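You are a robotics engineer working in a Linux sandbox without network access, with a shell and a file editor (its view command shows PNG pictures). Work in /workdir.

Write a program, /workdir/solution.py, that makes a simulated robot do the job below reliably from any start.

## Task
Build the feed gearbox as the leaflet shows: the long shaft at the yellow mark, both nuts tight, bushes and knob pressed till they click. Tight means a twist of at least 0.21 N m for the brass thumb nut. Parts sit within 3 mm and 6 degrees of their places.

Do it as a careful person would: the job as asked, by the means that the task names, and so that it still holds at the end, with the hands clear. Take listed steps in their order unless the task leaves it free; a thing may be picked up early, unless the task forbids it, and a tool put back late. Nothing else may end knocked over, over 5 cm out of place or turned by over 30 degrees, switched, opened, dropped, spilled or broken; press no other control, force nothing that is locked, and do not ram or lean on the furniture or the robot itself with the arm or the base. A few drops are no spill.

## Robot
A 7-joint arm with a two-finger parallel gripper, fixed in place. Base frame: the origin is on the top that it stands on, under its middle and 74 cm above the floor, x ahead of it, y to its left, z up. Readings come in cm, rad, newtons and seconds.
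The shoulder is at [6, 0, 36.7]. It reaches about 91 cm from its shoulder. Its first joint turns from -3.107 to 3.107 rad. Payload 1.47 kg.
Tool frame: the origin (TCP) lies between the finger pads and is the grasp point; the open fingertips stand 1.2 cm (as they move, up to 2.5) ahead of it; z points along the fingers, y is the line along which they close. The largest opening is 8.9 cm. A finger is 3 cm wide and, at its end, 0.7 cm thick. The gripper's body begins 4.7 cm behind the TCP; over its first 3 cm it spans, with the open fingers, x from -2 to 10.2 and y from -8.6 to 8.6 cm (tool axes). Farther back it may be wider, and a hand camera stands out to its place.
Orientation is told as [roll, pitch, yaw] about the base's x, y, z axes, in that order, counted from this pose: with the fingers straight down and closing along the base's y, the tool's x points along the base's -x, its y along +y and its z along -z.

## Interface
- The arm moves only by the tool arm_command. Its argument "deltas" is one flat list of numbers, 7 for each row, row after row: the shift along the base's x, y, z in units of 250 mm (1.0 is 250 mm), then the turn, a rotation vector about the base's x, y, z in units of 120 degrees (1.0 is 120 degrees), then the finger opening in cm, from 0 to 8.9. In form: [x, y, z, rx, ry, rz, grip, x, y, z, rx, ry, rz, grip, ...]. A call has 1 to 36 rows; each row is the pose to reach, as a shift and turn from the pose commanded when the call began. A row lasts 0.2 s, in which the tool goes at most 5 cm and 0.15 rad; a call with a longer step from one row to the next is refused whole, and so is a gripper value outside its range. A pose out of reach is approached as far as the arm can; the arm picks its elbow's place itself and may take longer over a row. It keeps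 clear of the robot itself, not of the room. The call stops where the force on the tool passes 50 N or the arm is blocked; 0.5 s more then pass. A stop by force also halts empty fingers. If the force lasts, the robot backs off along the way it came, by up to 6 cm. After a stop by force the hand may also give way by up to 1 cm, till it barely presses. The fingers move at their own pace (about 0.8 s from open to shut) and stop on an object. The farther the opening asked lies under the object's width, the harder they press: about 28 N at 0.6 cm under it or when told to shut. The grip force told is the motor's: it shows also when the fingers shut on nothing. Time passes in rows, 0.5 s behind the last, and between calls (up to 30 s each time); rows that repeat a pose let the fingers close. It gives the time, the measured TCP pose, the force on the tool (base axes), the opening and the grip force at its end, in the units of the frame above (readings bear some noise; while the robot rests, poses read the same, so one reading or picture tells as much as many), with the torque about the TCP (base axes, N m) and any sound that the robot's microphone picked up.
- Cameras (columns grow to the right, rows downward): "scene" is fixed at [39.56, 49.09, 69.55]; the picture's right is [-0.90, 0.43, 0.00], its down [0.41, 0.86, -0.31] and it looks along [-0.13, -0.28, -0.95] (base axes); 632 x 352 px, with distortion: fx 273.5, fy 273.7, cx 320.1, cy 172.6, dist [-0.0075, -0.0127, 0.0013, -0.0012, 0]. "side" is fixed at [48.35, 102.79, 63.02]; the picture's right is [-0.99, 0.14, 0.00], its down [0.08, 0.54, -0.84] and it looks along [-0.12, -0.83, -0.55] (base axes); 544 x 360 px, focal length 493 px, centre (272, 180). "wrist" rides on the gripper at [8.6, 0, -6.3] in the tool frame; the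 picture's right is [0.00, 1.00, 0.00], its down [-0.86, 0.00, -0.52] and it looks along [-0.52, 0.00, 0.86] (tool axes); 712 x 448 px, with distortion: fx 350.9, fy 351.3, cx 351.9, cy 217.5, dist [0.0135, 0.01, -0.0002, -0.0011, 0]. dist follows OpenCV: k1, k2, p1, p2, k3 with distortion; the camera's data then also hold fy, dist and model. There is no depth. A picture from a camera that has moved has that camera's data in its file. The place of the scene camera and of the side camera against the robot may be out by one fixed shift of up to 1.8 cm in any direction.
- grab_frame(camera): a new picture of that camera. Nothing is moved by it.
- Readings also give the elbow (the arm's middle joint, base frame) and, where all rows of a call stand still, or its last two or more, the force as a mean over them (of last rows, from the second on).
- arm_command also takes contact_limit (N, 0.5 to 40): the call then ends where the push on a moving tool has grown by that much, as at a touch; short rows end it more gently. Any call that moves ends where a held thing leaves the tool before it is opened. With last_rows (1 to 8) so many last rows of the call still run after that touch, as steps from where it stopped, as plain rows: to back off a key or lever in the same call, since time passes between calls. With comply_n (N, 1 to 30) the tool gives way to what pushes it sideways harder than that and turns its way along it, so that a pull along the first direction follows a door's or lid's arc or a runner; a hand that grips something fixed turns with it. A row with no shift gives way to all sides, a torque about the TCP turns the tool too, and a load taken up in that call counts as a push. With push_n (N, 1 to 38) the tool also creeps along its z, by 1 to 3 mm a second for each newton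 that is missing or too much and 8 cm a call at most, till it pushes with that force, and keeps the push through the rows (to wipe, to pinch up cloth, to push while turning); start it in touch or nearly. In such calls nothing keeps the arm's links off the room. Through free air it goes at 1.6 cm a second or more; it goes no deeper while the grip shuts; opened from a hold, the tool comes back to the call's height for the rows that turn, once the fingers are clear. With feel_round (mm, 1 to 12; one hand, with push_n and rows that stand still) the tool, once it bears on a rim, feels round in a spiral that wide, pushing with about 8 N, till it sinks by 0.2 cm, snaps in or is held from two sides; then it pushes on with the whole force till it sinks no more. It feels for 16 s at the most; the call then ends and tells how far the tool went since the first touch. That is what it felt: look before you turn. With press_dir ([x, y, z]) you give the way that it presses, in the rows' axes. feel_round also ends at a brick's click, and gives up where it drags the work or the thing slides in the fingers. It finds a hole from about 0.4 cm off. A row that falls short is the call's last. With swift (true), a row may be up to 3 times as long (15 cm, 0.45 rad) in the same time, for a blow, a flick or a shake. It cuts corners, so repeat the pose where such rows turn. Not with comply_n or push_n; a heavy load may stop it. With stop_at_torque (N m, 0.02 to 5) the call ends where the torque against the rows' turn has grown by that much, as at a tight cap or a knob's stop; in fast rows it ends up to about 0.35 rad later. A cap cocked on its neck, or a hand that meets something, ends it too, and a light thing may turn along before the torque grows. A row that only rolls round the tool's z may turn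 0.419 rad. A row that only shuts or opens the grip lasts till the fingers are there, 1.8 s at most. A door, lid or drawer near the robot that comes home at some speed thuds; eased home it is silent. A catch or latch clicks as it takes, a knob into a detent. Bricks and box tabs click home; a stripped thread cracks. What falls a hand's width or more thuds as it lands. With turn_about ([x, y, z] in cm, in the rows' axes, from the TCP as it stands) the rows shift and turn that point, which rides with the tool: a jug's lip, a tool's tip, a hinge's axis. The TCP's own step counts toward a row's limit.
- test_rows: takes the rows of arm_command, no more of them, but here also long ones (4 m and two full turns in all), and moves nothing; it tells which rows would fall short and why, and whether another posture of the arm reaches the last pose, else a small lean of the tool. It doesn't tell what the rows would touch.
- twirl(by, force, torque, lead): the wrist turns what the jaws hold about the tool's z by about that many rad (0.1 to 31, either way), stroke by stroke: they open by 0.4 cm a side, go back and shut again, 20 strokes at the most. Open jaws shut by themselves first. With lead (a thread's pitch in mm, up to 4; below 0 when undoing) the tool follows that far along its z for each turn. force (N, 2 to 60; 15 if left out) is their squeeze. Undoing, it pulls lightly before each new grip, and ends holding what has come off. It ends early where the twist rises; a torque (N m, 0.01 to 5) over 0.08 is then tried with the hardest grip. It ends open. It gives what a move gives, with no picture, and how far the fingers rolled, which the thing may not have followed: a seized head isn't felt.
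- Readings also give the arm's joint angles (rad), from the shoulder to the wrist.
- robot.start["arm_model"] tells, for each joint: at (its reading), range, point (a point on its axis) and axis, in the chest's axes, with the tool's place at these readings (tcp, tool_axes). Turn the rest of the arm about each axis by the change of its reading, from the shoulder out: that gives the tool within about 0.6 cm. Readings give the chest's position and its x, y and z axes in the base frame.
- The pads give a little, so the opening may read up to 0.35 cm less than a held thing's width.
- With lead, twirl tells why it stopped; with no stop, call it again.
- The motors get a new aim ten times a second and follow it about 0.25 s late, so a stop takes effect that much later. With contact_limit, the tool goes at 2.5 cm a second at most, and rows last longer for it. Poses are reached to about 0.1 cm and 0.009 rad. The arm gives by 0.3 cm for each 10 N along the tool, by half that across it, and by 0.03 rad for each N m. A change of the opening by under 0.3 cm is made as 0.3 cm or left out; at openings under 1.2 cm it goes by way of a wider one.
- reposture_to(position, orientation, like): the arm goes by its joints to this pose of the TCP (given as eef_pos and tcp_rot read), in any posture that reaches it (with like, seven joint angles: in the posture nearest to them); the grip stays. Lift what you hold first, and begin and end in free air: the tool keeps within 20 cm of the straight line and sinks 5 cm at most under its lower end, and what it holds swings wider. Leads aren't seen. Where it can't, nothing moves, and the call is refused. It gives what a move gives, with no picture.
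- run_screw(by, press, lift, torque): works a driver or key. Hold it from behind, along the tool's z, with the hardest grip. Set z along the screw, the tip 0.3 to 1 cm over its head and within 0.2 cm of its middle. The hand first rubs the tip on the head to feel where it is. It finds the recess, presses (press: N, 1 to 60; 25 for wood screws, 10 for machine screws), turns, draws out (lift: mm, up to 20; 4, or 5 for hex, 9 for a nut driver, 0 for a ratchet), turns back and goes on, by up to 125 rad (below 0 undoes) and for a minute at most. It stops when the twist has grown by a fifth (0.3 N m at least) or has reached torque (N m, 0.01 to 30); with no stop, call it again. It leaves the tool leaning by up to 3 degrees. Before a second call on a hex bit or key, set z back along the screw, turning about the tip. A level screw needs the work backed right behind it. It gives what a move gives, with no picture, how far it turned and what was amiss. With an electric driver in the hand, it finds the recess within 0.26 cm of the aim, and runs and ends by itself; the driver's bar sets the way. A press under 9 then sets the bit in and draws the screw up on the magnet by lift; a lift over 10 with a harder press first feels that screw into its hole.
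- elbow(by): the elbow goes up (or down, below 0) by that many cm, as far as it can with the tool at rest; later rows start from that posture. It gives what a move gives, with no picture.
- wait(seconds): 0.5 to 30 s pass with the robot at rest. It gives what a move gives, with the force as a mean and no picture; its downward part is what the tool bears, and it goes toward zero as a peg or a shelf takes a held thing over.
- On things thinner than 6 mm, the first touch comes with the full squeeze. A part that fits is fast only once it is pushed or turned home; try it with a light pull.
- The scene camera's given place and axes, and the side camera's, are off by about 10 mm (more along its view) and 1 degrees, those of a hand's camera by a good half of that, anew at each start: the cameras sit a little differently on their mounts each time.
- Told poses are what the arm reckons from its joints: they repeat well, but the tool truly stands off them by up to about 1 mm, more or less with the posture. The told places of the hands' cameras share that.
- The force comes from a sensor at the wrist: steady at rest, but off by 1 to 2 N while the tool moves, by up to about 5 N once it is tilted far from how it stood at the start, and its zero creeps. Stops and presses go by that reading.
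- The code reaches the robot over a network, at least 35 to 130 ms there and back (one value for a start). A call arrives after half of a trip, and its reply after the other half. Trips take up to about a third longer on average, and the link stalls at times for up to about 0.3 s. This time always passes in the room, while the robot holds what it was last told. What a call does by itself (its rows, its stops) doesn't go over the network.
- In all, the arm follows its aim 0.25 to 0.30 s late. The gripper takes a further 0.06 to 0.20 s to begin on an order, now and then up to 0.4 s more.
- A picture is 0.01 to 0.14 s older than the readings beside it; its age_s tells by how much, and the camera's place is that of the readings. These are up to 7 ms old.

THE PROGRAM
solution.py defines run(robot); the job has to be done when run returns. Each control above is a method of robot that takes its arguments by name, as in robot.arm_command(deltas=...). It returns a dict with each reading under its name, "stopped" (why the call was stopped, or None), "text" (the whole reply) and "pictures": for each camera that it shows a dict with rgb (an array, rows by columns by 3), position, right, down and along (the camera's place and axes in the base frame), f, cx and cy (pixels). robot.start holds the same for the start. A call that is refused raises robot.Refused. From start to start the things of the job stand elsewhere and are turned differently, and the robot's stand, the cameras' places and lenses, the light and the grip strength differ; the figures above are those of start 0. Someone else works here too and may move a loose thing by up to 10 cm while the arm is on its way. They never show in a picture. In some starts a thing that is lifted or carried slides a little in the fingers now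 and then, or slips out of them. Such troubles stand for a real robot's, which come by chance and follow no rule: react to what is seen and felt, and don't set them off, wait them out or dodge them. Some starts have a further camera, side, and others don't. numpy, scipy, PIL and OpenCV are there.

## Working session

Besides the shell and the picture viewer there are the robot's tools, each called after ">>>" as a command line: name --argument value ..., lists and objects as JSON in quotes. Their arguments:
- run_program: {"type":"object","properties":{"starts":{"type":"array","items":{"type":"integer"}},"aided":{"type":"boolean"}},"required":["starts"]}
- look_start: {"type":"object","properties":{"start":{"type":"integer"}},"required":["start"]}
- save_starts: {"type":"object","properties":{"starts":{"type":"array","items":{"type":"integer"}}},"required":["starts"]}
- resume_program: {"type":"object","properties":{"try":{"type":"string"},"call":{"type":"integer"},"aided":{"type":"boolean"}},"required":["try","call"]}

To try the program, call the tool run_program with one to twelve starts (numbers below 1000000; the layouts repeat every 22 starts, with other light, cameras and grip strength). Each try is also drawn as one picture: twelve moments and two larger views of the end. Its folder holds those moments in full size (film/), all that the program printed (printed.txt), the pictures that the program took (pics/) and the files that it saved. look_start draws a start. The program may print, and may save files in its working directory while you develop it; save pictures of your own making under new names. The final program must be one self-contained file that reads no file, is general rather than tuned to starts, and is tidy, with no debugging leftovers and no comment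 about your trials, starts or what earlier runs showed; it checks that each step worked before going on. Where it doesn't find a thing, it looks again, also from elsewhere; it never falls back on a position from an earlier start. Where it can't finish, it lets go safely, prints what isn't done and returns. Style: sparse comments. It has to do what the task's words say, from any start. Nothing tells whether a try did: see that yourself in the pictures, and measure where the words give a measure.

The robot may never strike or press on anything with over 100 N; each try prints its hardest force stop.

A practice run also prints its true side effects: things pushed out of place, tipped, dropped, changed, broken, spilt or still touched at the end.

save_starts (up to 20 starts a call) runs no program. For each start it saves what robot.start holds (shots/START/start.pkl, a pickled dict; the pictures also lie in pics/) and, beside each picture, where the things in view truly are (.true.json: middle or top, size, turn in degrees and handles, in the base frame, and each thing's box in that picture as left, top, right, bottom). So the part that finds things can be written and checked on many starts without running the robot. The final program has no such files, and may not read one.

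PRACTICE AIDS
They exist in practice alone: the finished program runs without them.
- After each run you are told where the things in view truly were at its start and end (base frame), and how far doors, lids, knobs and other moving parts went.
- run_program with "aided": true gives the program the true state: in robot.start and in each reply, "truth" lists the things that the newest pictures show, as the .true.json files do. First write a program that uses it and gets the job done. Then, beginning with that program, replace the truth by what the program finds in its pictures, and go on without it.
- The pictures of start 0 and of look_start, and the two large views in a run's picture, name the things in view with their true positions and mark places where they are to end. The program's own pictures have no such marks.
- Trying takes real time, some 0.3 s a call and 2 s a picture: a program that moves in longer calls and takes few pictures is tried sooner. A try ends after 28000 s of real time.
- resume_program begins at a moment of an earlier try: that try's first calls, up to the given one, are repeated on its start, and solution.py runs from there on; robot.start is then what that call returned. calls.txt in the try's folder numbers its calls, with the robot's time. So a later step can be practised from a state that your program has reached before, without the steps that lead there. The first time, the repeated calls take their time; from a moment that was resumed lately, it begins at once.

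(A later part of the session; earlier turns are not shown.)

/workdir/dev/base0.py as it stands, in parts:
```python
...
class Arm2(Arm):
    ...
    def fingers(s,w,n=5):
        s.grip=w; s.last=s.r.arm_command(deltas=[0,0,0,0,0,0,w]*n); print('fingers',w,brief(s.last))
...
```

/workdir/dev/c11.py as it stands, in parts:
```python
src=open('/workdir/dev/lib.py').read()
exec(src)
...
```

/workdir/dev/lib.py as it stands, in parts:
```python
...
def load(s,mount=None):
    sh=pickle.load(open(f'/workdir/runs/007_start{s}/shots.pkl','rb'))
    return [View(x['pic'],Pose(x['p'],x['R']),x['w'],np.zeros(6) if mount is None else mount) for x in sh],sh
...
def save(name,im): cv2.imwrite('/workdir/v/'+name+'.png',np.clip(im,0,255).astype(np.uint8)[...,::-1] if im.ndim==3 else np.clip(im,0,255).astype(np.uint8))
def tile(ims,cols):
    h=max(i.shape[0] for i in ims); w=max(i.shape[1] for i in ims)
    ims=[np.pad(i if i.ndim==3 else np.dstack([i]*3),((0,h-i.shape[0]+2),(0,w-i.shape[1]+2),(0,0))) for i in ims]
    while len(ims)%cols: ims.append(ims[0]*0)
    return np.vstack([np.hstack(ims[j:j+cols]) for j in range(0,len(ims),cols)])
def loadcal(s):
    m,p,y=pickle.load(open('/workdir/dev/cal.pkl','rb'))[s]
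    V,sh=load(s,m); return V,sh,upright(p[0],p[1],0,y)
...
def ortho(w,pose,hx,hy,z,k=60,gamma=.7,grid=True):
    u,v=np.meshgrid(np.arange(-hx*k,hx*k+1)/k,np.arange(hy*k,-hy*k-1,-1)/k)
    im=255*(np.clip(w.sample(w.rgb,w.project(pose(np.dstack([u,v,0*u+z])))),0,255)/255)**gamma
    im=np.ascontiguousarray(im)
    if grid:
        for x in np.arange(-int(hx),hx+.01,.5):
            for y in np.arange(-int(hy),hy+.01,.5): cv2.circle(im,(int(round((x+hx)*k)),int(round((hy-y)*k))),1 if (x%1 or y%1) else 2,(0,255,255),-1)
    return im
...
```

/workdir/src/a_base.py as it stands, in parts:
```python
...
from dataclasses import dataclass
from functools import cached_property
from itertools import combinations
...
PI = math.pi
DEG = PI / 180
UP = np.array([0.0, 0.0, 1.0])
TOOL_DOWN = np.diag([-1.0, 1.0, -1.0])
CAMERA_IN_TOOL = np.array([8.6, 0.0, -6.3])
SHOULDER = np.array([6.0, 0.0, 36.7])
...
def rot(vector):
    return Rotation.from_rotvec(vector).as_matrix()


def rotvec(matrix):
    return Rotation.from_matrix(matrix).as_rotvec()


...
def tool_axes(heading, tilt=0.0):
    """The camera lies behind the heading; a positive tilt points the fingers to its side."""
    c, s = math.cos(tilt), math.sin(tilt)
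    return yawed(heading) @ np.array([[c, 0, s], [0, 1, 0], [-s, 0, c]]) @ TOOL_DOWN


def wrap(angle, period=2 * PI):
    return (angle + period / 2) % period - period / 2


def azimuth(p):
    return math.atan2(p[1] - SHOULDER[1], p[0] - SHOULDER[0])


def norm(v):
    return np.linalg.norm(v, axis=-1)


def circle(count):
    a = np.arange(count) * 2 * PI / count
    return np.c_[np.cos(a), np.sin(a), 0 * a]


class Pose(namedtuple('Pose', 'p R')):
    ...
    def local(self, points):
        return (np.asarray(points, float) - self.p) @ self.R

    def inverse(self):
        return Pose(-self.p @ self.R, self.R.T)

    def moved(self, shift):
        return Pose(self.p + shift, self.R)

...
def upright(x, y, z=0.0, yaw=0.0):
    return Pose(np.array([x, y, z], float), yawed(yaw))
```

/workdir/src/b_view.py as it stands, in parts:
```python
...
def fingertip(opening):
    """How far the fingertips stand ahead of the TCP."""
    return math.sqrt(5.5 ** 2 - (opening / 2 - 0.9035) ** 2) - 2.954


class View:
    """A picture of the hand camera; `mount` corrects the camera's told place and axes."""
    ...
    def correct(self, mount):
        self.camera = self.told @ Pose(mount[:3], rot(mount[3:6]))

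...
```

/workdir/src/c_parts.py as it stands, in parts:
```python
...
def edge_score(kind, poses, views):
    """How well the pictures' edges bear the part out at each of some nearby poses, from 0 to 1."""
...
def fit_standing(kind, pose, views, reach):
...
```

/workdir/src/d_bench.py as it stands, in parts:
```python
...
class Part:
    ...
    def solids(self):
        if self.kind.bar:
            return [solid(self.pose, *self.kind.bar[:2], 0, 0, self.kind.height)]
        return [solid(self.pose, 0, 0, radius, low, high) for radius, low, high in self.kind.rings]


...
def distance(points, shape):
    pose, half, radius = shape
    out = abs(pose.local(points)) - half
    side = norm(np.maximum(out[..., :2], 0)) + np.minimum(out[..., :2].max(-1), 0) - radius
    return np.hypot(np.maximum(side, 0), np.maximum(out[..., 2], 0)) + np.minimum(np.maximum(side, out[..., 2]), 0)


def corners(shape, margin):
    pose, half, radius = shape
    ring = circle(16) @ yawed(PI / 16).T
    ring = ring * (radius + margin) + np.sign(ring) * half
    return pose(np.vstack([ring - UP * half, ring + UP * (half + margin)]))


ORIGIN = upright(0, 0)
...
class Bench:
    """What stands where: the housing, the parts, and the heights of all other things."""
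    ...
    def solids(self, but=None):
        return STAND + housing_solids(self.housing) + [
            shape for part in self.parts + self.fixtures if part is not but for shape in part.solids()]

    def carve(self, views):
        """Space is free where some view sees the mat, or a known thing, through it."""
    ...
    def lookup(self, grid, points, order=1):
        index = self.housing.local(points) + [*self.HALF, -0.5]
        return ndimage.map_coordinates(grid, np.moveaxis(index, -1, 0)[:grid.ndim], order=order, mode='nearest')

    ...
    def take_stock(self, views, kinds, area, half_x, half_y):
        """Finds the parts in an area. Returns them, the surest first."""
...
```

```bash
cd /workdir; sed -i 's/(s \& t).mean() > 0.3/(s \& t).mean() > 0.12/' src/d_bench.py
cat > src/e_arm.py <<'E'
class Trouble(Exception):
    """A step went wrong in a way that a fresh look and another try may mend."""


def skin(low, high, step):
    """Points on the faces of a box."""
    axes = [np.linspace(a, b, max(2, math.ceil((b - a) / step) + 1)) for a, b in zip(low, high)]
    grid = np.stack(np.meshgrid(*axes), -1).reshape(-1, 3)
    return grid[((grid == low) | (grid == high)).any(1)]


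@lru_cache(None)
def hand_points(opening):
    """The outside of the fingers, the gripper, the camera and the wrist, in the tool's axes."""
    finger = skin((-1, 0, 0), (1, 1, 1), 0.34)[:, :2]
    finger = np.unique(finger[(abs(finger[:, 0]) == 1) | (finger[:, 1] % 1 == 0)], axis=0)
    parts = [skin((-3.9, -5.7, -15.5), (3.9, 5.7, -8), 1.5), skin((-2, -5.7, -8), (2, 5.7, -4.7), 0.9),
             skin((-6, -2, -13), (-3.5, 2, -8), 1.3), skin((3, -2.2, -10.5), (11.5, 2.2, -6), 1.1)]
    parts += [circle(16) * 4.4 - z * UP for z in range(16, 27, 2)]
    for depth in (0, 0.3, 0.6, 1, 1.5, 2, 2.6, 3.2, 3.8, 4.4, 5, 5.7, 6.5, 7.5, 8.5, 10):
        thickness = np.interp(depth, [0, 1, 3.5, 5, 6.5], [0.7, 1.3, 2.0, 3.3, 4.4])
        layer = np.c_[1.5 * finger[:, 0], opening / 2 + thickness * finger[:, 1], np.full(len(finger), -depth)]
        parts += [layer * [1, side, 1] + fingertip(opening) * UP for side in (-1, 1)]
    return np.vstack(parts)


class Kinematics:
    def __init__(self, start):
        model, chest = start['arm_model'], np.array(start['chest position'], float)
        self.at, self.limits = np.array(model['at']), np.array(model['range'])
        self.points, self.axes = np.array(model['point']) + chest, np.array(model['axis'], float)
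        self.axes /= norm(self.axes)[:, None]
        self.tool = Pose(np.array(model['tcp']) + chest, np.array(model['tool_axes'], float).T)

    def forward(self, q):
        link, points, axes = ORIGIN, [], []
        for point, axis, turn in zip(self.points, self.axes, rot(self.axes * (q - self.at)[:, None])):
            points.append(link(point))
            axes.append(link.R @ axis)
            link = link @ Pose(point - turn @ point, turn)
        return link @ self.tool, np.array(points), np.array(axes)

    def solve(self, pose):
        """The joint angles with the elbow upright, or None where they are near a limit or a stretched arm."""
        wrist = pose(0, 0, -24.7)
        if norm(wrist - SHOULDER) > 73:
            return None
        q = np.array([azimuth(wrist), 0.4, 0, 2.0, 0, 0.8, wrap(azimuth(wrist) - pose.yaw - PI)])
        stiff = np.array([0, 0, 9e-4, 0, 1e-6, 0, 0])
        for _ in range(40):
            tool, points, axes = self.forward(q)
            error = np.r_[(pose.p - tool.p) / 20, rotvec(pose.R @ tool.R.T)]
            jacobian = np.r_[np.cross(axes, tool.p - points).T / 20, axes.T]
            step = np.linalg.solve(jacobian.T @ jacobian + np.diag(stiff + 1e-4), jacobian.T @ error - stiff * q)
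            q = q + step * min(1, 0.4 / (abs(step).max() + 1e-9))
            if abs(step).max() < 2e-3:
                break
        q[6] = wrap(q[6])
        spare = np.minimum(q - self.limits[:, 0], self.limits[:, 1] - q)
        return q if norm(error) < 0.005 and (spare > [0.1, 0.1, 2.5, 0.04, 1, 0.1, 0.3]).all() and q[3] > 0.75 else None


class Arm:
    def __init__(self, robot):
        self.robot, self.state = robot, robot.start
        self.kinematics = Kinematics(robot.start)
        self.aim, self.opening, self.mount = self.tool, 8.9, np.zeros(6)

    @property
    def tool(self):
        turn = Rotation.from_euler('xyz', self.state['tcp_rot']).as_matrix()
        return Pose(np.array(self.state['eef_pos'], float), turn @ TOOL_DOWN)

    @property
    def width(self):
        return self.state['gripper_width']

    @property
    def clicked(self):
        return any(line.startswith('heard') and ('snap' in line or 'click' in line)
                   for line in self.state['text'].splitlines())

    def look(self):
        picture = self.robot.grab_frame(camera='wrist')['pictures']['wrist']
        return View(picture, self.tool, max(self.width, 0), self.mount)

    def rows(self, poses, **options):
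        """Runs one row for each pose. Tells whether the tool got through them all."""
        deltas = np.array([np.r_[(pose.p - self.aim.p) / 25, rotvec(pose.R @ self.aim.R.T) / (120 * DEG), self.opening]
                           for pose in poses])
        self.state = self.robot.arm_command(deltas=deltas.ravel().tolist(), **options)
        through = not self.state['stopped'] and 'out of reach' not in self.state['text']
        self.aim = poses[-1] if through and not {'push_n', 'comply_n'} & set(options) else self.tool
        return through

    def move(self, pose, step=2.5, **options):
        start, turn = self.aim, rotvec(pose.R @ self.aim.R.T)
        count = max(1, math.ceil(norm(pose.p - start.p) / step), math.ceil(norm(turn) / 0.1))
        poses = [Pose(start.p + (pose.p - start.p) * share, rot(turn * share) @ start.R)
                 for share in np.linspace(0, 1, count + 1)[1:]] + [pose]
        return all(self.rows(poses[i:i + 36], **options) for i in range(0, len(poses), 36))

    def stay(self, count=2, **options):
        return self.rows([self.aim] * count, **options)

    def grip(self, opening):
        self.opening = float(np.clip(opening, 0, 8.9))
        self.stay(3)

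    def jump(self, pose, q):
        angles = Rotation.from_matrix(pose.R @ TOOL_DOWN).as_euler('xyz')
        self.state = self.robot.reposture_to(position=pose.p.tolist(), orientation=angles.tolist(), like=q.tolist())
        self.aim = self.tool if self.state['stopped'] else pose
        if self.state['stopped']:
            raise Trouble('the arm met something on its way')


E
sed -i 's/^from functools import cached_property/from functools import cached_property, lru_cache/' src/a_base.py
cat > src/f_hand.py <<'E'
# For each kind: its width between the pads, and how far above its bottom the fingertips reach.
GRIPS = {BUSH: (2.4, 1.6), WASHER: (2.4, -0.15), SPACER: (2.0, 0.35), NUT: (2.8, 0.35), KNOB: (3.0, 1.2),
         SMALL_GEAR: (3.35, 0.4), LARGE_GEAR: (5.35, 0.4), SHORT_SHAFT: (1.1, 3.2), LONG_SHAFT: (1.1, 3.2),
         BRIDGE: (3.0, 0.25)}
SHAFTS = (SHORT_SHAFT, LONG_SHAFT)
TILTS = np.array([0, 8, -8, 16, -16, 24, -24, 32, -32, 40]) * DEG
HOVER = 12.5
Grasp = namedtuple('Grasp', 'tool hover opening')


def headings(part):
    """The headings at which the pads meet flats, two teeth, or just the round side."""
    kind, yaw = part.kind, part.pose.yaw
    if kind.teeth:
        return yaw + (np.arange(kind.teeth) + 0.5) * 2 * PI / kind.teeth
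    if kind in SHAFTS:
        return yaw + (np.arange(6) + 0.5) * PI / 3
    return yaw + np.arange(2) * PI if kind.bar else np.arange(36) * PI / 18


def grasp_pose(part, heading, tilt, offset):
    width, reach = GRIPS[part.kind]
    axes = tool_axes(heading, tilt)
    offset += np.sign(tilt) * -0.8 * min(abs(tilt) / (24 * DEG), 1)
    tool = Pose(part.pose(0, 0, reach) - axes @ [offset, 0, fingertip(width)], axes)
    lowest = min(tool(x, 0, fingertip(width - 0.3))[2] for x in (-1.5, 1.5))
    return tool.moved(UP * max(0, 0.2 - lowest)), offset


class Hand:
    """Moves the arm about the bench without touching anything."""

    def __init__(self, arm, bench):
        self.arm, self.bench = arm, bench
        self.held, self.hold = None, None

    def clearance(self, tool, opening, but=None):
        return self.bench.clearance(tool(hand_points(round(opening, 1))), but)

    def posture(self, tool):
        q = self.arm.kinematics.solve(tool)
        if q is not None:
            joints = self.arm.kinematics.forward(q)[1][4:5]
            if self.bench.lookup(self.bench.room, joints).min() > 6:
                return q
        return None

    def clear_between(self, q0, q1):
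        points = hand_points(round(self.arm.width, 1))[::3]
        if self.held:
            points = np.vstack([points] + [corners(shape, 0) for shape in Part(self.held.kind, self.hold).solids()])
        shares = np.linspace(0, 1, 6 + int(8 * abs(q1 - q0).max()))[1:-1]
        gaps = [self.bench.clearance(self.arm.kinematics.forward(q0 + (q1 - q0) * share)[0](points), self.held)
                for share in shares]
        return all(gap > min(1.5, 0.3 + 8 * min(share, 1 - share)) for gap, share in zip(gaps, shares))

    def travel(self, tool):
        """Goes by the joints, over higher ground where need be. Tells whether it found a way."""
        arm = self.arm
        for rise, fall in ((0, 0), (6, 0), (0, 6), (8, 8), (18, 0), (0, 18), (18, 18), (28, 28)):
            stops = [arm.aim.moved(rise * UP)] * (rise > 0) + [tool.moved(fall * UP)] * (fall > 0) + [tool]
            postures = [np.array(arm.state['joint angles'])] + [self.posture(stop) for stop in stops]
            if all(q is not None for q in postures) and all(map(self.clear_between, postures, postures[1:])):
                try:
                    for stop, q in zip(stops, postures[1:]):
                        arm.jump(stop, q)
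                    return True
                except arm.robot.Refused:
                    continue
        return False

    def look_at(self, target, away, heading=None, steepest=88):
        """A view of the target, from as nearly above as the arm can manage."""
        usual = azimuth(target) + PI if heading is None else heading
        options = [(pitch, turn, far) for pitch in range(steepest, 40, -12) for far in (away, away + 6)
                   for turn in (0, 30, -30, 60, -60, 90, -90, 130, -130)]
        for pitch, turn, far in sorted(options, key=lambda o: -o[0] + 0.15 * abs(o[1]) + 2.5 * o[2]):
            axes = tool_axes(usual + turn * DEG, (pitch - 59) * DEG)
            tool = Pose(target - axes @ (CAMERA_IN_TOOL + far * np.array([-0.52, 0, 0.86])), axes)
            if self.clearance(tool, self.arm.width) > 1.5 and self.posture(tool) is not None and self.travel(tool):
                self.arm.stay()
                return self.arm.look()
        raise Trouble('there is no place to look from')

    def hover_over(self, tool, opening, but, lowest):
        """The pose from which the tool can come straight in, from above or along its fingers."""
        for way in (UP, -tool.R[:, 2] / -tool.R[2, 2]):
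            path = [tool.moved(way * (HOVER - lowest) * share) for share in (0.3, 0.6, 1)]
            if all(self.clearance(pose, opening, but) > 0.15 for pose in path) and self.posture(path[-1]) is not None:
                return path[-1]
        return None

    def placing(self, part, hold, targets, release):
        """The cheapest of the targets, each a cost and a pose of the part, with the tool's pose for it."""
        best, width = (math.inf, None, None), GRIPS[part.kind][0]
        options = [(cost, target, target @ hold.inverse()) for cost, target in targets]
        options = [(cost + 0.3 * abs(wrap(azimuth(tool.p) - tool.yaw - PI)), target, tool)
                   for cost, target, tool in options]
        for cost, target, tool in sorted(options, key=lambda option: option[0]):
            if cost >= best[0]:
                break
            gap = min(self.clearance(tool, opening, part) for opening in (width, width + release))
            cost += 4 * max(0, 0.6 - gap)
            if gap > 0.12 and cost < best[0] and all(
                    self.posture(tool.moved(UP * rise)) is not None for rise in (0, HOVER - target.p[2])):
                best = cost, target, tool
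        return best

    def plan_grasp(self, part, later, banned):
        """The cheapest grasp; `later` gives the cost of what follows from a way of holding the part."""
        kind, width = part.kind, GRIPS[part.kind][0]
        offsets = (0, 1.5, -1.5, 3, -3, 4.5, -4.5) if kind.bar else (0, 0.4, -0.4, 0.8, -0.8)
        options = [(4 * abs(tilt) + abs(offset) * (0.5 if kind.bar else 2) + 0.2 * abs(wrap(
            azimuth(part.pose.p) - heading - PI)), heading, tilt, offset)
            for heading in headings(part) for tilt in TILTS for offset in offsets]
        best, best_cost, costs = None, math.inf, {}
        for cost, heading, tilt, offset in sorted(options):
            if cost + min(costs.values(), default=0) * (len(costs) > 60) >= best_cost:
                break
            tool, along = grasp_pose(part, heading, tilt, offset)
            if (abs(along) > 0.9 and not kind.bar) or norm(tool(0, 0, -24.7) - SHOULDER) > 71 or any(
                    norm(tool.p - other.p) < 1.5 and norm(rotvec(tool.R @ other.R.T)) < 0.25 for other in banned):
                continue
            gaps = [(min(self.clearance(tool, width + extra, part), 0.7) + 0.5 * extra, extra) for extra in (1.1, 0.6)]
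            gap, extra = max(gaps)
            gap = min(gap - 0.5 * extra, self.clearance(tool, width, part))
            cost += 5 * max(0, 0.7 - gap) + 2 * (1.1 - extra)
            if gap < 0.1 or cost >= best_cost or tool(11.5, 0, -6)[2] < 0.8 or self.posture(tool) is None:
                continue
            hold = tool.inverse() @ (part.pose if kind.teeth or kind.bar or kind in SHAFTS
                                     else upright(*part.pose.p, heading))
            key = tuple(np.r_[hold.p, hold.R[0]].round(2))
            if key not in costs:
                costs[key] = later(hold)
            hover = cost + costs[key] < best_cost and self.hover_over(tool, width + extra, part, part.pose.p[2])
            if hover:
                best, best_cost = Grasp(tool, hover, width + extra), cost + costs[key]
        return best


E
cat > dev/c12.py <<'E'
exec(open('/workdir/dev/lib.py').read())
import os
class Rb: pass
for s in S:
    V,sh,H=loadcal(s); W=V[4:]+V[:1]
    f=f'dev/bench{s}.pkl'; K={k.name:k for k in list(GRIPS)+[RACK,STRIP]}
    b=Bench(H)
    if not os.path.exists(f):
        F=b.take_stock(W,(BUSH,SPACER,NUT,KNOB,SMALL_GEAR,LARGE_GEAR,BRIDGE,RACK,STRIP),H@upright(3,0),45,30)
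        pickle.dump([(p.kind.name,p.pose.p,p.pose.R) for p in F],open(f,'wb'))
    F=[Part(K[n],Pose(p,R)) for n,p,R in pickle.load(open(f,'rb'))]
    b.fixtures=[p for p in F if p.kind in(RACK,STRIP)]; b.parts=[p for p in F if p not in b.fixtures]
    R=[p for p in F if p.kind is RACK][0]
    b.parts+=[Part(k,R.pose@upright(x,0,.6)) for x,k in((0,LONG_SHAFT),(-4.8,SHORT_SHAFT),(4.8,SHORT_SHAFT))]
    R=[p for p in F if p.kind is STRIP][0]
    b.parts+=[Part(WASHER,R.pose@upright(x,0,1.9)) for x in(-5.5,0,5.5)]
    b.carve(W)
    rb=Rb(); rb.start=pickle.load(open(f'shots/{s}/start.pkl','rb')); h=Hand(Arm(rb),b); t0=time.time(); print(s,end=' ')
    order=[BUSH,LONG_SHAFT,SHORT_SHAFT,SMALL_GEAR,SPACER,LARGE_GEAR,WASHER,BRIDGE,NUT,KNOB]
    for p in sorted(b.parts,key=lambda p:order.index(p.kind)):
        g=h.plan_grasp(p,lambda hold:0,[])
        if g is None: print(p.kind.name,'NONE',H.local(p.pose.p).round(),end=' | ')
        else:
            t=math.acos(min(1,-g.tool.R[2,2]))/DEG; c=h.clearance(g.tool,g.opening,p); off=g.tool.local(p.pose(0,0,GRIPS[p.kind][1]))[0]
            if t>1 or c<.5 or abs(off)>.1: print(p.kind.name,H.local(p.pose.p)[:2].round().astype(int),f't{t:.0f} c{c:.2f} o{off:.1f}',end=' | ')
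        b.parts.remove(p)
    print(round(time.time()-t0,1))
E
python dev/c12.py
```

```text
1 bush [ 28 -12] t8 c0.79 o-0.3 | bush [ 38 -16] t40 c0.72 o-0.8 | spacer [33  6] t8 c2.00 o-0.3 | spacer [-36  -1] t32 c0.65 o0.9 | large gear [-15   0] t8 c0.96 o-0.3 | large gear [-25   5] t16 c1.76 o0.6 | washer [-29  -8] t8 c0.74 o0.3 | 10.9
2 bush [ 32 -13] t16 c1.45 o-0.5 | small gear [-19   9] t8 c0.67 o0.3 | spacer [ 1 -6] t0 c0.64 o-0.8 | large gear [-15  -1] t8 c0.39 o-0.3 | large gear [-24   0] t8 c0.87 o0.3 | washer [-29  -8] t8 c0.74 o0.3 | thumb nut [-14  16] t8 c1.29 o0.3 | 14.8
4 bush [37 -3] t32 c1.40 o-0.8 | short shaft [28 -8] t8 c1.42 o-0.3 | small gear [14  0] t0 c0.61 o-0.4 | small gear [-23   6] t8 c2.00 o0.3 | large gear [-32   2] t16 c0.70 o0.6 | washer [-29  -8] t8 c0.74 o0.3 | 3.4
6 bush [ 33 -12] t24 c0.76 o-0.8 | short shaft [28 -8] t8 c1.42 o-0.3 | small gear [24 -4] t0 c0.62 o-0.4 | spacer [26 15] t8 c2.00 o-0.3 | large gear [-29   4] t16 c0.71 o0.6 | washer [-29  -8] t8 c0.74 o0.3 | knob [-24  13] t32 c0.73 o0.8 | 9.9
7 bush [34  3] t24 c2.00 o-0.8 | short shaft [28 -8] t16 c1.33 o-0.5 | spacer [-5 -6] t8 c0.68 o-0.7 | large gear [-32   4] t16 c0.97 o0.6 | bridge [-10 -12] t0 c0.35 o-3.0 | 7.3
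8 bush [37  2] t32 c1.96 o-0.8 | short shaft [28 -8] t8 c1.42 o-0.3 | small gear [-14  -1] t0 c0.14 o0.4 | large gear [-29   8] t16 c2.00 o0.6 | washer [-29  -8] t8 c0.74 o0.3 | thumb nut [27 18] t8 c2.00 o-0.3 | knob [-28  17] t8 c2.00 o0.3 | 8.4
13 bush [27 -4] t8 c0.72 o-0.3 | spacer [36 -9] t24 c2.00 o-0.9 | large gear [-27  -1] t16 c1.08 o0.6 | washer [-29  -8] t8 c0.74 o0.3 | thumb nut [-17  20] t8 c0.63 o0.3 | knob [-20  13] t8 c0.92 o0.3 | 5.3
14 bush [ 8 -5] t0 c0.56 o-0.8 | bush [40  7] t24 c2.00 o0.8 | large gear [-21   1] t8 c1.38 o0.3 | large gear [-30   3] t24 c1.79 o0.9 | washer [-29  -8] t8 c0.74 o0.3 | 17.3
15 bush [31 -3] t16 c0.78 o-0.5 | short shaft [28 -8] t8 c1.42 o-0.3 | small gear [-22   8] t8 c2.00 o0.3 | large gear [-31   6] t16 c1.65 o0.6 | washer [-29  -8] t8 c0.74 o0.3 | knob [-27  15] t8 c2.00 o0.3 | 3.5
16 bush [ 24 -12] t0 c0.80 o-0.4 | bush [29 12] t8 c2.00 o-0.3 | short shaft [28 -8] t8 c1.42 o-0.3 | large gear [-31   3] t16 c1.69 o0.6 | washer [-29  -8] t8 c0.74 o0.3 | bridge [-2  8] t0 c0.64 o3.0 | knob [-30  12] t16 c2.00 o0.5 | 5.3
18 large gear [-23   3] t8 c1.64 o0.3 | washer [-29  -8] t8 c0.74 o0.3 | bridge [-15 -13] t0 c0.94 o-1.5 | thumb nut [-18  20] t16 c0.64 o0.6 | 3.6
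19 short shaft [28 -8] t8 c1.42 o-0.3 | spacer [-35  -7] t32 c0.85 o0.9 | large gear [-30   5] t16 c1.59 o0.6 | washer [-29  -8] t8 c0.74 o0.3 | bridge [-1  8] t0 c0.81 o-1.5 | thumb nut [28 18] t8 c2.00 o-0.3 | 10.5
```

```bash
cd /workdir; df -h . | tail -1; ls runs/005_start0/pics | head -20; cat > src/g_job.py <<'E'
# Heights of each part's bottom: where it ends, and where it first meets its place.
Step = namedtuple('Step', 'kind at seat entry')
LOWER, UPPER, SHOULDERS = 3.34, 4.94, 6.54
TIPS = {A: 10.14, B: 8.04, C: 8.04}
STEPS = ([Step(BUSH, at, 1.07, PLATE_Z) for at in (A, B, C)]
         + [Step(kind, at, 1.14, LOWER) for kind, at in ((LONG_SHAFT, A), (SHORT_SHAFT, B), (SHORT_SHAFT, C))]
         + [Step(kind, at, LOWER, TIPS[at]) for kind, at in ((SMALL_GEAR, A), (SPACER, C), (LARGE_GEAR, B))]
         + [Step(kind, at, UPPER, TIPS[at]) for kind, at in ((SPACER, A), (SMALL_GEAR, B), (LARGE_GEAR, C))]
         + [Step(WASHER, at, SHOULDERS, TIPS[at]) for at in (A, B, C)]
         + [Step(BRIDGE, B, 7.05, TIPS[A])] + [Step(NUT, at, 8.05, 8.7) for at in STUDS] + [Step(KNOB, A, 8.3, TIPS[A])])
LOOSE = (BUSH, SPACER, NUT, KNOB, SMALL_GEAR, LARGE_GEAR, BRIDGE)
RELEASE = 0.7


class Job:
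    def __init__(self, robot):
        self.arm = Arm(robot)
        self.hand = Hand(self.arm, Bench(ORIGIN))
        self.fitted = {}

    @property
    def bench(self):
        return self.hand.bench

    def find_housing(self):
        for bearing, radius in ((20, 48), (55, 48), (-15, 48), (20, 62), (90, 48), (-50, 48)):
            axes = tool_axes(bearing * DEG + PI, 20 * DEG)
            camera = upright(*SHOULDER[:2], 48, bearing * DEG)(radius, 0, 0)
            if self.hand.travel(Pose(camera - axes @ CAMERA_IN_TOOL, axes)):
                self.arm.stay()
                view = self.arm.look()
                housing = find_housing(view)
                if housing:
                    return view, housing
        raise Trouble('the housing is nowhere to be seen')

    def calibrate(self, views):
        guesses = [(view, find_housing(view)) for view in views]
        self.arm.mount, housing, misfit = calibrate(*zip(*[pair for pair in guesses if pair[1]]))
        note('calibrated', self.arm.mount, housing.p, housing.yaw / DEG, misfit)
        for view in views:
            view.correct(self.arm.mount)
        return housing

    def survey(self):
        first, housing = self.find_housing()
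        self.hand.bench = Bench(housing)
        spots = ((-24, 10), (-6, 12), (12, 12), (30, 10), (30, -8), (10, -8), (-8, -8), (-28, -8))
        views = [first] + [self.hand.look_at(housing(x, y, 0), 42) for x, y in spots]
        housing = self.calibrate(views)
        close = [self.hand.look_at(housing(0, y, PLATE_Z), away, housing.yaw + turn * DEG, pitch) for y, away, turn, pitch
                 in ((5, 25, 180, 68), (-3, 25, 180, 68), (0, 22, 270, 59), (0, 22, 90, 64))]
        housing = self.calibrate(views + close + close)
        self.hand.bench = bench = Bench(housing)
        for part in bench.take_stock(views, LOOSE + (RACK, STRIP), housing @ upright(3, 0), 45, 30):
            (bench.parts if part.kind in LOOSE else bench.fixtures).append(part)
        for fixture in bench.fixtures:
            if fixture.kind is RACK:
                bench.parts += [Part(kind, fixture.pose @ upright(x, 0, 0.6))
                                for x, kind in ((0, LONG_SHAFT), (-4.8, SHORT_SHAFT), (4.8, SHORT_SHAFT))]
            else:
                bench.parts += [Part(WASHER, fixture.pose @ upright(x, 0, 1.9)) for x in (-5.5, 0, 5.5)]
        bench.carve(views)
        note('found', [(p.kind.name, housing.local(p.pose.p)[:2].round(1).tolist()) for p in bench.parts])

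    def inspect(self, part):
        view = self.hand.look_at(part.pose(0, 0, part.kind.height), 28 if part.kind.bar else 23)
        tag('inspect', part)
        self.refit(part, view, 0.4)
        if part.kind.teeth:
            options = [part.pose @ upright(0, 0, 0, 2 * PI * i / part.kind.teeth) for i in range(2 if part.kind.teeth == 12 else 10)]
            scores = edge_score(part.kind, options, [view])
            part.pose = options[int(scores.argmax())]
            note('hex', scores, part.pose.yaw / DEG)

    def refit(self, part, view, reach):
        if part.kind in SHAFTS:
            rack = next(fixture for fixture in self.bench.fixtures if fixture.kind is RACK)
            pose, score = fit_standing(RACK, rack.pose, [view], reach)
            pose, rack.pose = pose @ rack.pose.inverse() @ part.pose, pose
            for other in self.bench.parts:
                if other.kind in SHAFTS and other is not part and not other.fitted:
                    other.pose = pose @ part.pose.inverse() @ other.pose
            own, q = fit_standing(part.kind, pose, [view], 0.3)
            note('shaft itself', own.p - pose.p, q)
        else:
            pose, score = fit_standing(part.kind, part.pose, [view], reach)
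        note('refit', part.kind.name, pose.p - part.pose.p, wrap(pose.yaw - part.pose.yaw) / DEG, score)
        part.pose = pose

    def targets(self, step, hold):
        """The poses in which the part may end, with their costs."""
        place = self.bench.housing @ upright(step.at, 0, step.seat)
        lean = math.acos(min(1, -hold.R[2, 2]))
        if lean > (0.01 if step.kind is NUT else 17 * DEG) or (step.kind is NUT and abs(hold(0, 0, 0)[0]) > 0.1):
            return []
        if step.kind.bar:
            return [(0, place @ upright(0, 0, 0, turn)) for turn in (0, PI)]
        if step.kind.teeth:
            turns = [(yaw, self.meshing(step, yaw)) for yaw in self.shaft(step).pose.yaw + np.arange(6) * PI / 3]
            return [(abs(wrap(meshed - yaw)) * (20 if step.seat == UPPER else 1), upright(*place.p, meshed))
                    for yaw, meshed in turns]
        return [(0, place @ upright(0, 0, 0, turn)) for turn in np.arange(24) * PI / 12]

    def shaft(self, step):
        return next(part for done, part in self.fitted.items() if done.kind in SHAFTS and done.at == step.at)

    def meshing(self, step, yaw):
        """The nearest yaw at which a gear's teeth fall between those of its mate."""
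        for done, mate in self.fitted.items():
            if done.kind.teeth and done.seat == step.seat and done != step:
                line = self.bench.housing.yaw + (0 if step.at > done.at else PI)
                phase = mate.kind.teeth * (mate.pose.yaw - line) + step.kind.teeth * (yaw - line - PI) - PI
                return yaw - wrap(phase) / step.kind.teeth
        return yaw

    def pick(self, part, step):
        arm, hand, width = self.arm, self.hand, GRIPS[part.kind][0]
        self.inspect(part)
        grasp = hand.plan_grasp(part, lambda hold: min(12, hand.placing(part, hold, self.targets(step, hold), RELEASE)[0]), [])
        if not grasp:
            raise Trouble('no grasp')
        on_part = part.pose.inverse() @ grasp.tool
        way = (grasp.hover.p - grasp.tool.p) / (grasp.hover.p - grasp.tool.p)[2]
        note('grasp', part.kind.name, grasp.tool.p, grasp.tool.yaw / DEG, math.acos(min(1, -grasp.tool.R[2, 2])) / DEG, grasp.opening)
        if not hand.travel(grasp.hover):
            raise Trouble('no way')
        arm.grip(grasp.opening)
        self.refit(part, arm.look(), 0.32)
        tag('hover', part)
        above = part.kind.height - GRIPS[part.kind][1] + 1.2
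        arm.move((part.pose @ on_part).moved(way * above), contact_limit=6)
        self.refit(part, arm.look(), 0.24)
        tag('near', part)
        arm.move((part.pose @ on_part).moved(way * above))
        if not arm.move(part.pose @ on_part, 0.4, contact_limit=4):
            raise Trouble('touched')
        arm.grip(width - 0.8)
        if abs(arm.width - width + 0.1) > 0.3:
            raise Trouble('missed')
        hand.held, hand.hold = part, on_part.inverse()
        arm.look()
        tag('gripped', Part(part.kind, arm.tool @ hand.hold))
        arm.move(arm.aim.moved(way * above), 1.0)
        arm.move(arm.aim.moved(way * (grasp.hover.p[2] - arm.aim.p[2])))

    def sink(self, z, step=0.2, limit=5):
        """Lowers the held part till its bottom is at z or it touches. Returns the height of its bottom."""
        arm = self.arm
        arm.move(arm.aim.moved(UP * (z - (arm.aim @ self.hand.hold).p[2])), step, contact_limit=limit)
        now = (arm.tool @ self.hand.hold).p
        note('sink', z, now[2], self.bench.housing.local(now)[:2], arm.state['force'])
        return now[2]

    def let_go(self):
        arm = self.arm
        arm.grip(GRIPS[self.hand.held.kind][0] + RELEASE)
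        self.hand.held = None
        arm.move(arm.aim.moved(UP * 1.5), 0.75)
        arm.move(arm.aim.moved(UP * (HOVER + 2.5 - arm.aim.p[2])))

    def bring(self, targets):
        arm, hand = self.arm, self.hand
        _, target, tool = hand.placing(hand.held, hand.hold, targets, RELEASE)
        if not tool:
            return None
        if not hand.travel(tool.moved(UP * (HOVER - target.p[2]))):
            raise Trouble('no way')
        arm.stay()
        arm.look()
        tag('held', Part(hand.held.kind, arm.tool @ hand.hold))
        return target

    def park(self):
        part, bench = self.hand.held, self.bench
        room = np.min([distance(bench.cells, shape) for shape in bench.solids(part)], 0)
        room = np.minimum(np.minimum(room, bench.top), bench.lookup(bench.room, bench.cells))
        far = norm(bench.cells[..., :2] - SHOULDER[:2])
        cost = -np.minimum(room, 7) + 0.02 * norm(bench.cells - bench.housing.p) + 0.3 * np.maximum(abs(far - 45) - 12, 0)
        spot = bench.cells.reshape(-1, 3)[cost.argmin()]
        target = self.bring([(0, upright(*spot, turn)) for turn in np.arange(24) * PI / 12])
        self.sink(1.0, 2, 8)
        self.sink(-0.3, 0.15, 3)
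        part.pose = target
        self.let_go()

    def press_home(self, part, top):
        arm = self.arm
        axes = tool_axes(self.bench.housing.yaw + PI)
        tool = Pose(np.r_[part.pose.p[:2], top + fingertip(0)], axes)
        arm.grip(0)
        if norm(rotvec(axes @ arm.aim.R.T)) > 0.01:
            self.hand.travel(tool.moved(UP * (HOVER - top)))
        arm.move(tool.moved(UP * 1.2), contact_limit=8)
        arm.move(tool.moved(UP * -0.1), 0.15, contact_limit=3)
        for force in (15, 25, 35):
            arm.stay(5, push_n=force)
            note('press', force, arm.tool.p[2] - fingertip(0), arm.state['force'], arm.clicked)
            if arm.clicked:
                break
        arm.move(tool.moved(UP * (HOVER - top)))

    def do(self, step):
        arm, hand = self.arm, self.hand
        part = min((p for p in self.bench.parts if p.kind is step.kind and not p.fitted),
                   key=lambda p: norm(p.pose.p - self.bench.housing.p))
        for _ in range(3):
            self.pick(part, step)
            target = self.bring(self.targets(step, hand.hold))
            if target:
                break
            self.park()
        if step.kind.teeth:
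            turn = wrap(self.shaft(step).pose.yaw - target.yaw, PI / 3)
            arm.move(upright(*(arm.aim @ hand.hold).p, target.yaw + turn) @ hand.hold.inverse())
            note('turn', turn / DEG)
        self.sink(step.entry + 0.5, 2, 8)
        arm.look()
        tag('entry', Part(part.kind, arm.tool @ hand.hold))
        if step.kind.teeth:
            self.sink(step.seat + 1.3)
            arm.move(upright(*(arm.aim @ hand.hold).p, target.yaw) @ hand.hold.inverse())
            self.shaft(step).pose = upright(*self.shaft(step).pose.p, target.yaw)
        z = self.sink(step.seat + (0.3 if step.kind is WASHER else -0.3))
        part.pose, part.fitted, self.fitted[step] = target, True, part
        if step.kind is NUT:
            for _ in range(3):
                arm.state = arm.robot.twirl(by=31, force=15, torque=0.3, lead=1.25)
                arm.aim = arm.tool
                note(arm.state['text'])
                break
        self.let_go()
        if step.kind in (BUSH, KNOB):
            self.press_home(part, step.seat + step.kind.height)
        arm.look()
        tag('done', part)


E
cat > dev/tail.py <<'E'
import pickle, traceback, time
LOG = open('log.txt', 'w'); META = []; COUNT = [0]
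KINDS = {k.name: k for k in list(GRIPS) + [RACK, STRIP]}
def fmt(x):
    if isinstance(x, np.ndarray): return str(np.round(x.astype(float), 3 if abs(x).max() < 2 else 2).tolist())
    if isinstance(x, (float, np.floating)): return f'{x:.2f}'
    return str(x)
def note(*a): LOG.write('   ' + ' '.join(map(fmt, a)) + '\n'); LOG.flush()
def tag(name, part):
    META[-1].update(tag=name, kind=part.kind.name, pose=(part.pose.p, part.pose.R)); pickle.dump(META, open('meta.pkl', 'wb'))
class Proxy:
    def __init__(s, r): s.r = r; s.start = r.start; s.Refused = r.Refused
    def __getattr__(s, n):
        def call(**k):
            try: o = getattr(s.r, n)(**k)
            except s.r.Refused as e: LOG.write(f'REFUSED {n} {e}\n'); raise
            COUNT[0] += 1
            if n == 'grab_frame':
                a = JOB.arm
                META.append(dict(pic={x: y for x, y in o['pictures']['wrist'].items() if x != 'rgb'}, png=cv2.imencode('.png', o['pictures']['wrist']['rgb'])[1], tool=(a.tool.p, a.tool.R), w=a.width, mount=a.mount, tag='', call=COUNT[0]))
                LOG.write(f'#{COUNT[0]} look {len(META) - 1}\n')
            else:
                extra = [l for l in o['text'].split('\n') if not l.startswith(('clock', 'eef_pos', 'tcp_rot', 'force', 'mean force', 'wrist_torque', 'gripper_width', 'grip_force', 'joint angles', 'elbow', 'chest', 'joints allow', 'stops so far'))]
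                opts = {x: y for x, y in k.items() if x not in ('deltas', 'position', 'orientation', 'like')}
                LOG.write(f"#{COUNT[0]} {n[:4]} {opts or ''} t{o['clock']:.0f} p{o['eef_pos']} yaw{o['tcp_rot'][2] / DEG:.1f} F{o['force']} Tz{o['wrist_torque'][2]} w{o['gripper_width']} {' | '.join(extra)}\n")
            LOG.flush()
            return o
        return call
class Pk(pickle.Pickler):
    def persistent_id(s, o):
        if isinstance(o, Kind): return ('k', o.name)
        if isinstance(o, Proxy): return ('r', '')
        if isinstance(o, type) and o.__name__ in ('Pose', 'Step', 'Part', 'Job', 'Arm', 'Hand', 'Bench', 'Kinematics', 'Grasp'): return ('c', o.__name__)
class Up(pickle.Unpickler):
    def persistent_load(s, i): return KINDS[i[1]] if i[0] == 'k' else s.robot if i[0] == 'r' else globals()[i[1]]
def snapshot(i):
    st = JOB.arm.state; JOB.arm.state = {k: v for k, v in st.items() if k != 'pictures'}
    Pk(open(f'state{i}.pkl', 'wb')).dump((JOB, COUNT[0])); JOB.arm.state = st
    LOG.write(f'==== step {i} {STEPS[i].kind.name if i < len(STEPS) else "end"} after call {COUNT[0]}\n')
def run(robot):
    global JOB
    robot = Proxy(robot); t0 = time.process_time()
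    try:
        if RESUME:
            u = Up(open(f'/workdir/runs/{RESUME}/state{FIRST}.pkl', 'rb')); u.robot = robot; JOB, COUNT[0] = u.load()
        else:
            JOB = Job(robot); JOB.survey()
        for i in range(FIRST, LAST):
            snapshot(i); JOB.do(STEPS[i])
        snapshot(LAST)
    except Exception:
        LOG.write(traceback.format_exc()); print(traceback.format_exc()[-400:])
    pickle.dump(META, open('meta.pkl', 'wb'))
    print('cpu', round(time.process_time() - t0))
E
cat > dev/build.sh <<'E'
#!/bin/bash
# build.sh LAST [RUN FIRST]
cd /workdir; cat src/*.py > solution.py; echo "LAST=$1; RESUME='$2'; FIRST=${3:-0}" >> solution.py; cat dev/tail.py >> solution.py
python -m pyflakes solution.py 2>/dev/null; [ -n "$2" ] && grep "==== step $3 " runs/$2/log.txt; true
E
chmod +x dev/build.sh; dev/build.sh 6
```

```text
/dev/vda        252G  1.8G   80G   3% /
000_scene.json
000_scene.png
000_side.json
000_side.png
000_wrist.json
000_wrist.png
005_wrist.json
005_wrist.png
007_wrist.json
007_wrist.png
012_wrist.json
012_wrist.png
030_wrist.json
030_wrist.png
034_wrist.json
034_wrist.png
056_wrist.json
056_wrist.png
061_wrist.json
061_wrist.png
```

>>> run_program --starts '[0]'

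```text
start 0: the program ran to its end; ended at 8 s after 4 calls; force stops 0; side effects: pressed on wallx+ with the arm or base; picture: runs/008_start0/film.png
truly, at the start (base frame, cm): long gear shaft middle [62.2, 33.2, 5.1], turned -135.0 degrees; shaft washer middle [32.5, 3.5, 2.1], turned -135.0 degrees; short gear shaft middle [65.6, 36.6, 4.0], turned -135.0 degrees; shaft washer middle [28.6, -0.3, 2.1], turned -135.0 degrees; short gear shaft middle [58.8, 29.9, 4.0], turned -135.0 degrees; shaft washer middle [24.7, -4.2, 2.1], turned -135.0 degrees; small gear middle [26.5, 18.8, 0.8], turned -117.0 degrees; large gear middle [18.2, 5.5, 0.8], turned -172.0 degrees; small gear middle [48.3, 35.8, 0.8], turned 136.0 degrees; large gear middle [37.9, 7.8, 0.8], turned -36.0 degrees; gear spacer middle [44.4, 19.3, 0.8], turned -43.0 degrees; gear spacer middle [54.4, 17.6, 0.8], turned 134.0 degrees; gear bridge middle [32.4, 33.4, 0.5], turned -162.0 degrees; flanged bush middle [68.9, 46.2, 1.2], turned 105.0 degrees; flanged bush middle [57.7, 38.2, 1.2], turned -163.0 degrees; flanged bush middle [48.9, 23.5, 1.2], turned 72.0 degrees
truly, at the end (base frame, cm): long gear shaft middle [62.2, 33.2, 5.1], turned -135.0 degrees; shaft washer middle [32.5, 3.5, 2.1], turned -135.0 degrees; short gear shaft middle [65.6, 36.6, 4.0], turned -135.0 degrees; shaft washer middle [28.6, -0.3, 2.1], turned -135.0 degrees; short gear shaft middle [58.8, 29.9, 4.0], turned -135.0 degrees; shaft washer middle [24.7, -4.2, 2.1], turned -135.0 degrees; small gear middle [26.5, 18.8, 0.8], turned -117.0 degrees; large gear middle [18.2, 5.5, 0.8], turned -172.0 degrees; small gear middle [48.3, 35.8, 0.8], turned 136.0 degrees; large gear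 middle [37.9, 7.8, 0.8], turned -36.0 degrees; gear spacer middle [44.4, 19.3, 0.8], turned -43.0 degrees; gear spacer middle [54.4, 17.6, 0.8], turned 134.0 degrees; gear bridge middle [32.4, 33.4, 0.5], turned -162.0 degrees; flanged bush middle [68.9, 46.2, 1.2], turned 105.0 degrees; flanged bush middle [57.7, 38.2, 1.2], turned -163.0 degrees; flanged bush middle [48.9, 23.5, 1.2], turned 72.0 degrees
5 and self.posture(tool) is not None and self.travel(tool):
                                                                                         ~~~~~~~~~~~^^^^^^
  File "solution.py", line 795, in travel
    arm.jump(stop, q)
    ~~~~~~~~^^^^^^^^^
  File "solution.py", line 727, in jump
    raise Trouble('the arm met something on its way')
<run_path>.Trouble: the arm met something on its way

cpu 0
```

```bash
cd /workdir; cat runs/008_start0/log.txt | cut -c1-400; cat runs/008_start0/calls.txt
```

```text
#1 repo  t3 p[45.56, 14.33, 39.17] yaw-159.9 F[0.0, -0.1, -0.1] Tz-0.01 w8.87 
#2 arm_  t4 p[45.54, 14.33, 39.15] yaw-159.9 F[-0.1, -0.2, -0.1] Tz-0.01 w8.87 
#3 look 0
#4 repo  t8 p[26.44, 18.03, 35.72] yaw-138.9 F[0.3, -0.1, 0.0] Tz0.0 w8.87 the upper arm leant on something, up to 228 N | hardest press of base, trunk or arm so far: 228 N | stopped: the arm was blocked (upper arm on something outside); the commanded pose is now the measured one
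Traceback (most recent call last):
  File "solution.py", line 1155, in run
    JOB = Job(robot); JOB.survey()
                      ~~~~~~~~~~^^
  File "solution.py", line 918, in survey
    views = [first] + [self.hand.look_at(housing(x, y, 0), 42) for x, y in spots]
                       ~~~~~~~~~~~~~~~~~^^^^^^^^^^^^^^^^^^^^^^
  File "solution.py", line 809, in look_at
    if self.clearance(tool, self.arm.width) > 1.5 and self.posture(tool) is not None and self.travel(tool):
                                                                                         ~~~~~~~~~~~^^^^^^
  File "solution.py", line 795, in travel
    arm.jump(stop, q)
    ~~~~~~~~^^^^^^^^^
  File "solution.py", line 727, in jump
    raise Trouble('the arm met something on its way')
<run_path>.Trouble: the arm met something on its way
1 2.8 s reposture_to
2 3.8 s arm_command
3 3.8 s grab_frame
4 8.4 s reposture_to
```

View /workdir/runs/008_start0/film.png

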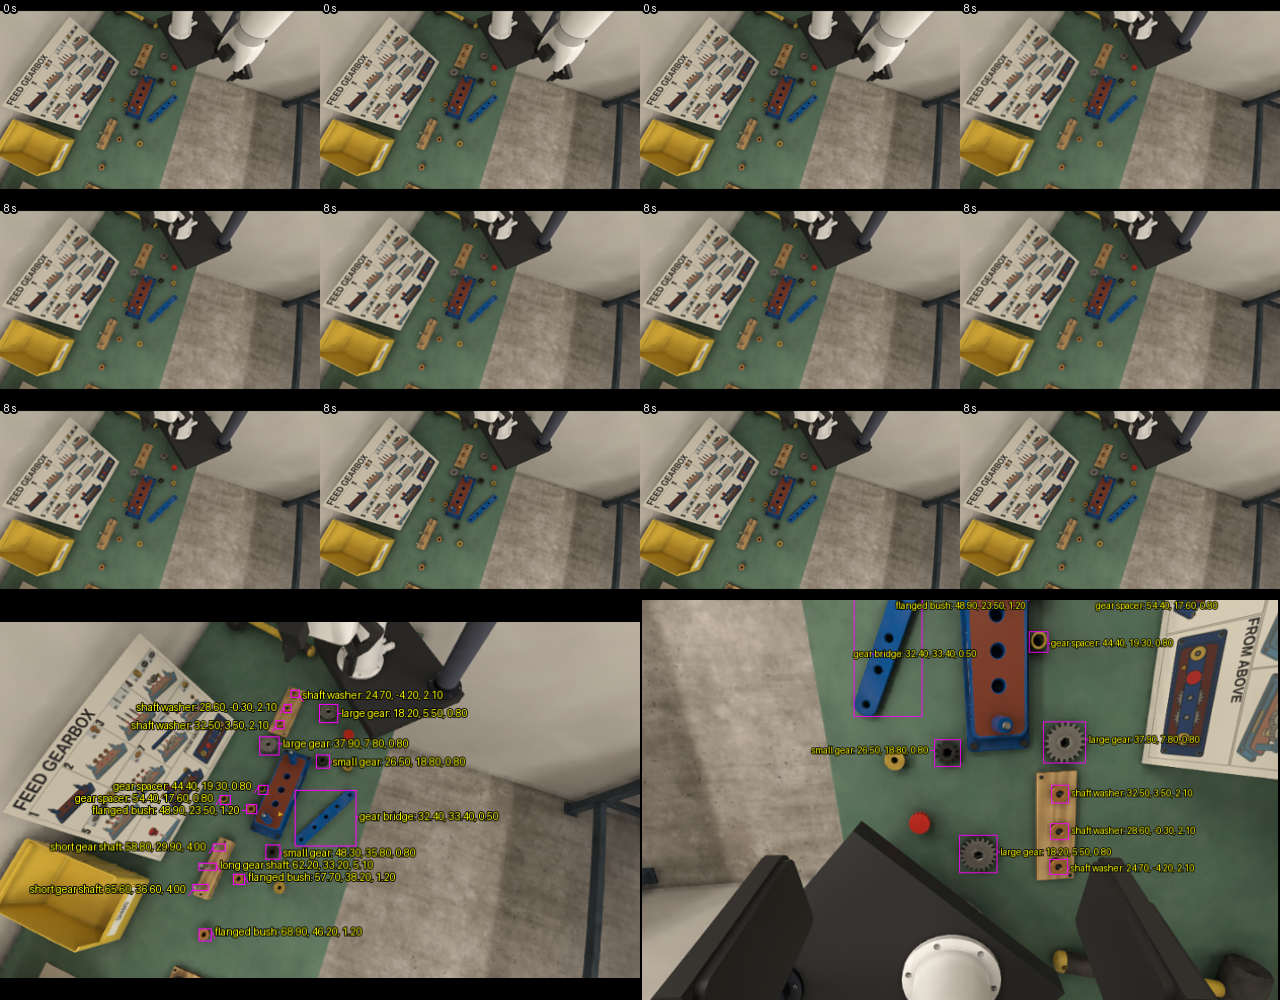

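```bash
cd /workdir; cat > dev/c13.py <<'E'
exec(open('/workdir/dev/lib.py').read())
st=pickle.load(open('shots/0/start.pkl','rb')); k=Kinematics(st); H=upright(39.87,22.3,0,.7843)
for tilt in (29,):
    t=Pose(np.array([26.44,18.03,35.72]),tool_axes(-138.9*DEG,tilt*DEG)); q=k.solve(t); print(q.round(2)); print(H.local(k.forward(q)[1]).round(1))
for s in S:
    V,sh,H=loadcal(s); k=Kinematics(pickle.load(open(f'shots/{s}/start.pkl','rb')))
    print(s,H.local(SHOULDER).round(1),[ (round(q[1],2),round(H.local(k.forward(q)[1][2])[0])) if q is not None else None for q in [k.solve(v.tool) for v in V[4:6]+V[9:]]])
ims=[]
for s in (1,4,7,6):
    V,sh,H=loadcal(s); ims.append(ortho(V[4],H@upright(-45,-10),30,40,0,6,1,False))
save('a',tile(ims,4))
E
python dev/c13.py
```

```text
[ 0.73 -1.26 -0.    2.97 -0.01  0.93  0.01]
[[-39.7   8.1  36.7]
 [-39.7   8.1  36.7]
 [-67.6   9.8  45.6]
 [-66.    9.7  50.6]
 [-31.1   7.6  53.6]
 [-31.1   7.6  53.6]
 [-19.8   6.9  48.8]]
1 [-39.7   8.3  36.7] [(np.float64(-0.88), -62), (np.float64(-0.82), -61), (np.float64(-0.58), -56)]
2 [-39.8   8.2  36.7] [(np.float64(-0.88), -62), (np.float64(-0.82), -61), (np.float64(-0.58), -56)]
4 [-42.8   7.4  36.7] [(np.float64(-0.74), -63), (np.float64(-0.65), -61), (np.float64(-0.45), -56)]
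6 [-44.7   3.2  36.7] [(np.float64(-0.68), -63), (np.float64(-0.58), -61), (np.float64(-0.38), -56)]
7 [-44.6   8.3  36.7] [(np.float64(-0.67), -63), (np.float64(-0.57), -60), (np.float64(-0.38), -56)]
8 [-43.    7.5  36.7] [(np.float64(-0.75), -63), (np.float64(-0.65), -61), (np.float64(-0.45), -56)]
13 [-39.7   8.2  36.7] [(np.float64(-0.88), -62), (np.float64(-0.82), -61), (np.float64(-0.58), -56)]
14 [-39.7   8.3  36.7] [(np.float64(-0.88), -62), (np.float64(-0.82), -61), (np.float64(-0.58), -56)]
15 [-42.8   7.6  36.7] [(np.float64(-0.74), -62), (np.float64(-0.65), -61), (np.float64(-0.45), -56)]
16 [-42.9   7.6  36.7] [(np.float64(-0.74), -63), (np.float64(-0.65), -61), (np.float64(-0.45), -56)]
18 [-40.    8.2  36.7] [(np.float64(-0.88), -62), (np.float64(-0.82), -61), (np.float64(-0.58), -56)]
19 [-43.    7.3  36.7] [(np.float64(-0.74), -63), (np.float64(-0.65), -61), (np.float64(-0.45), -56)]
```

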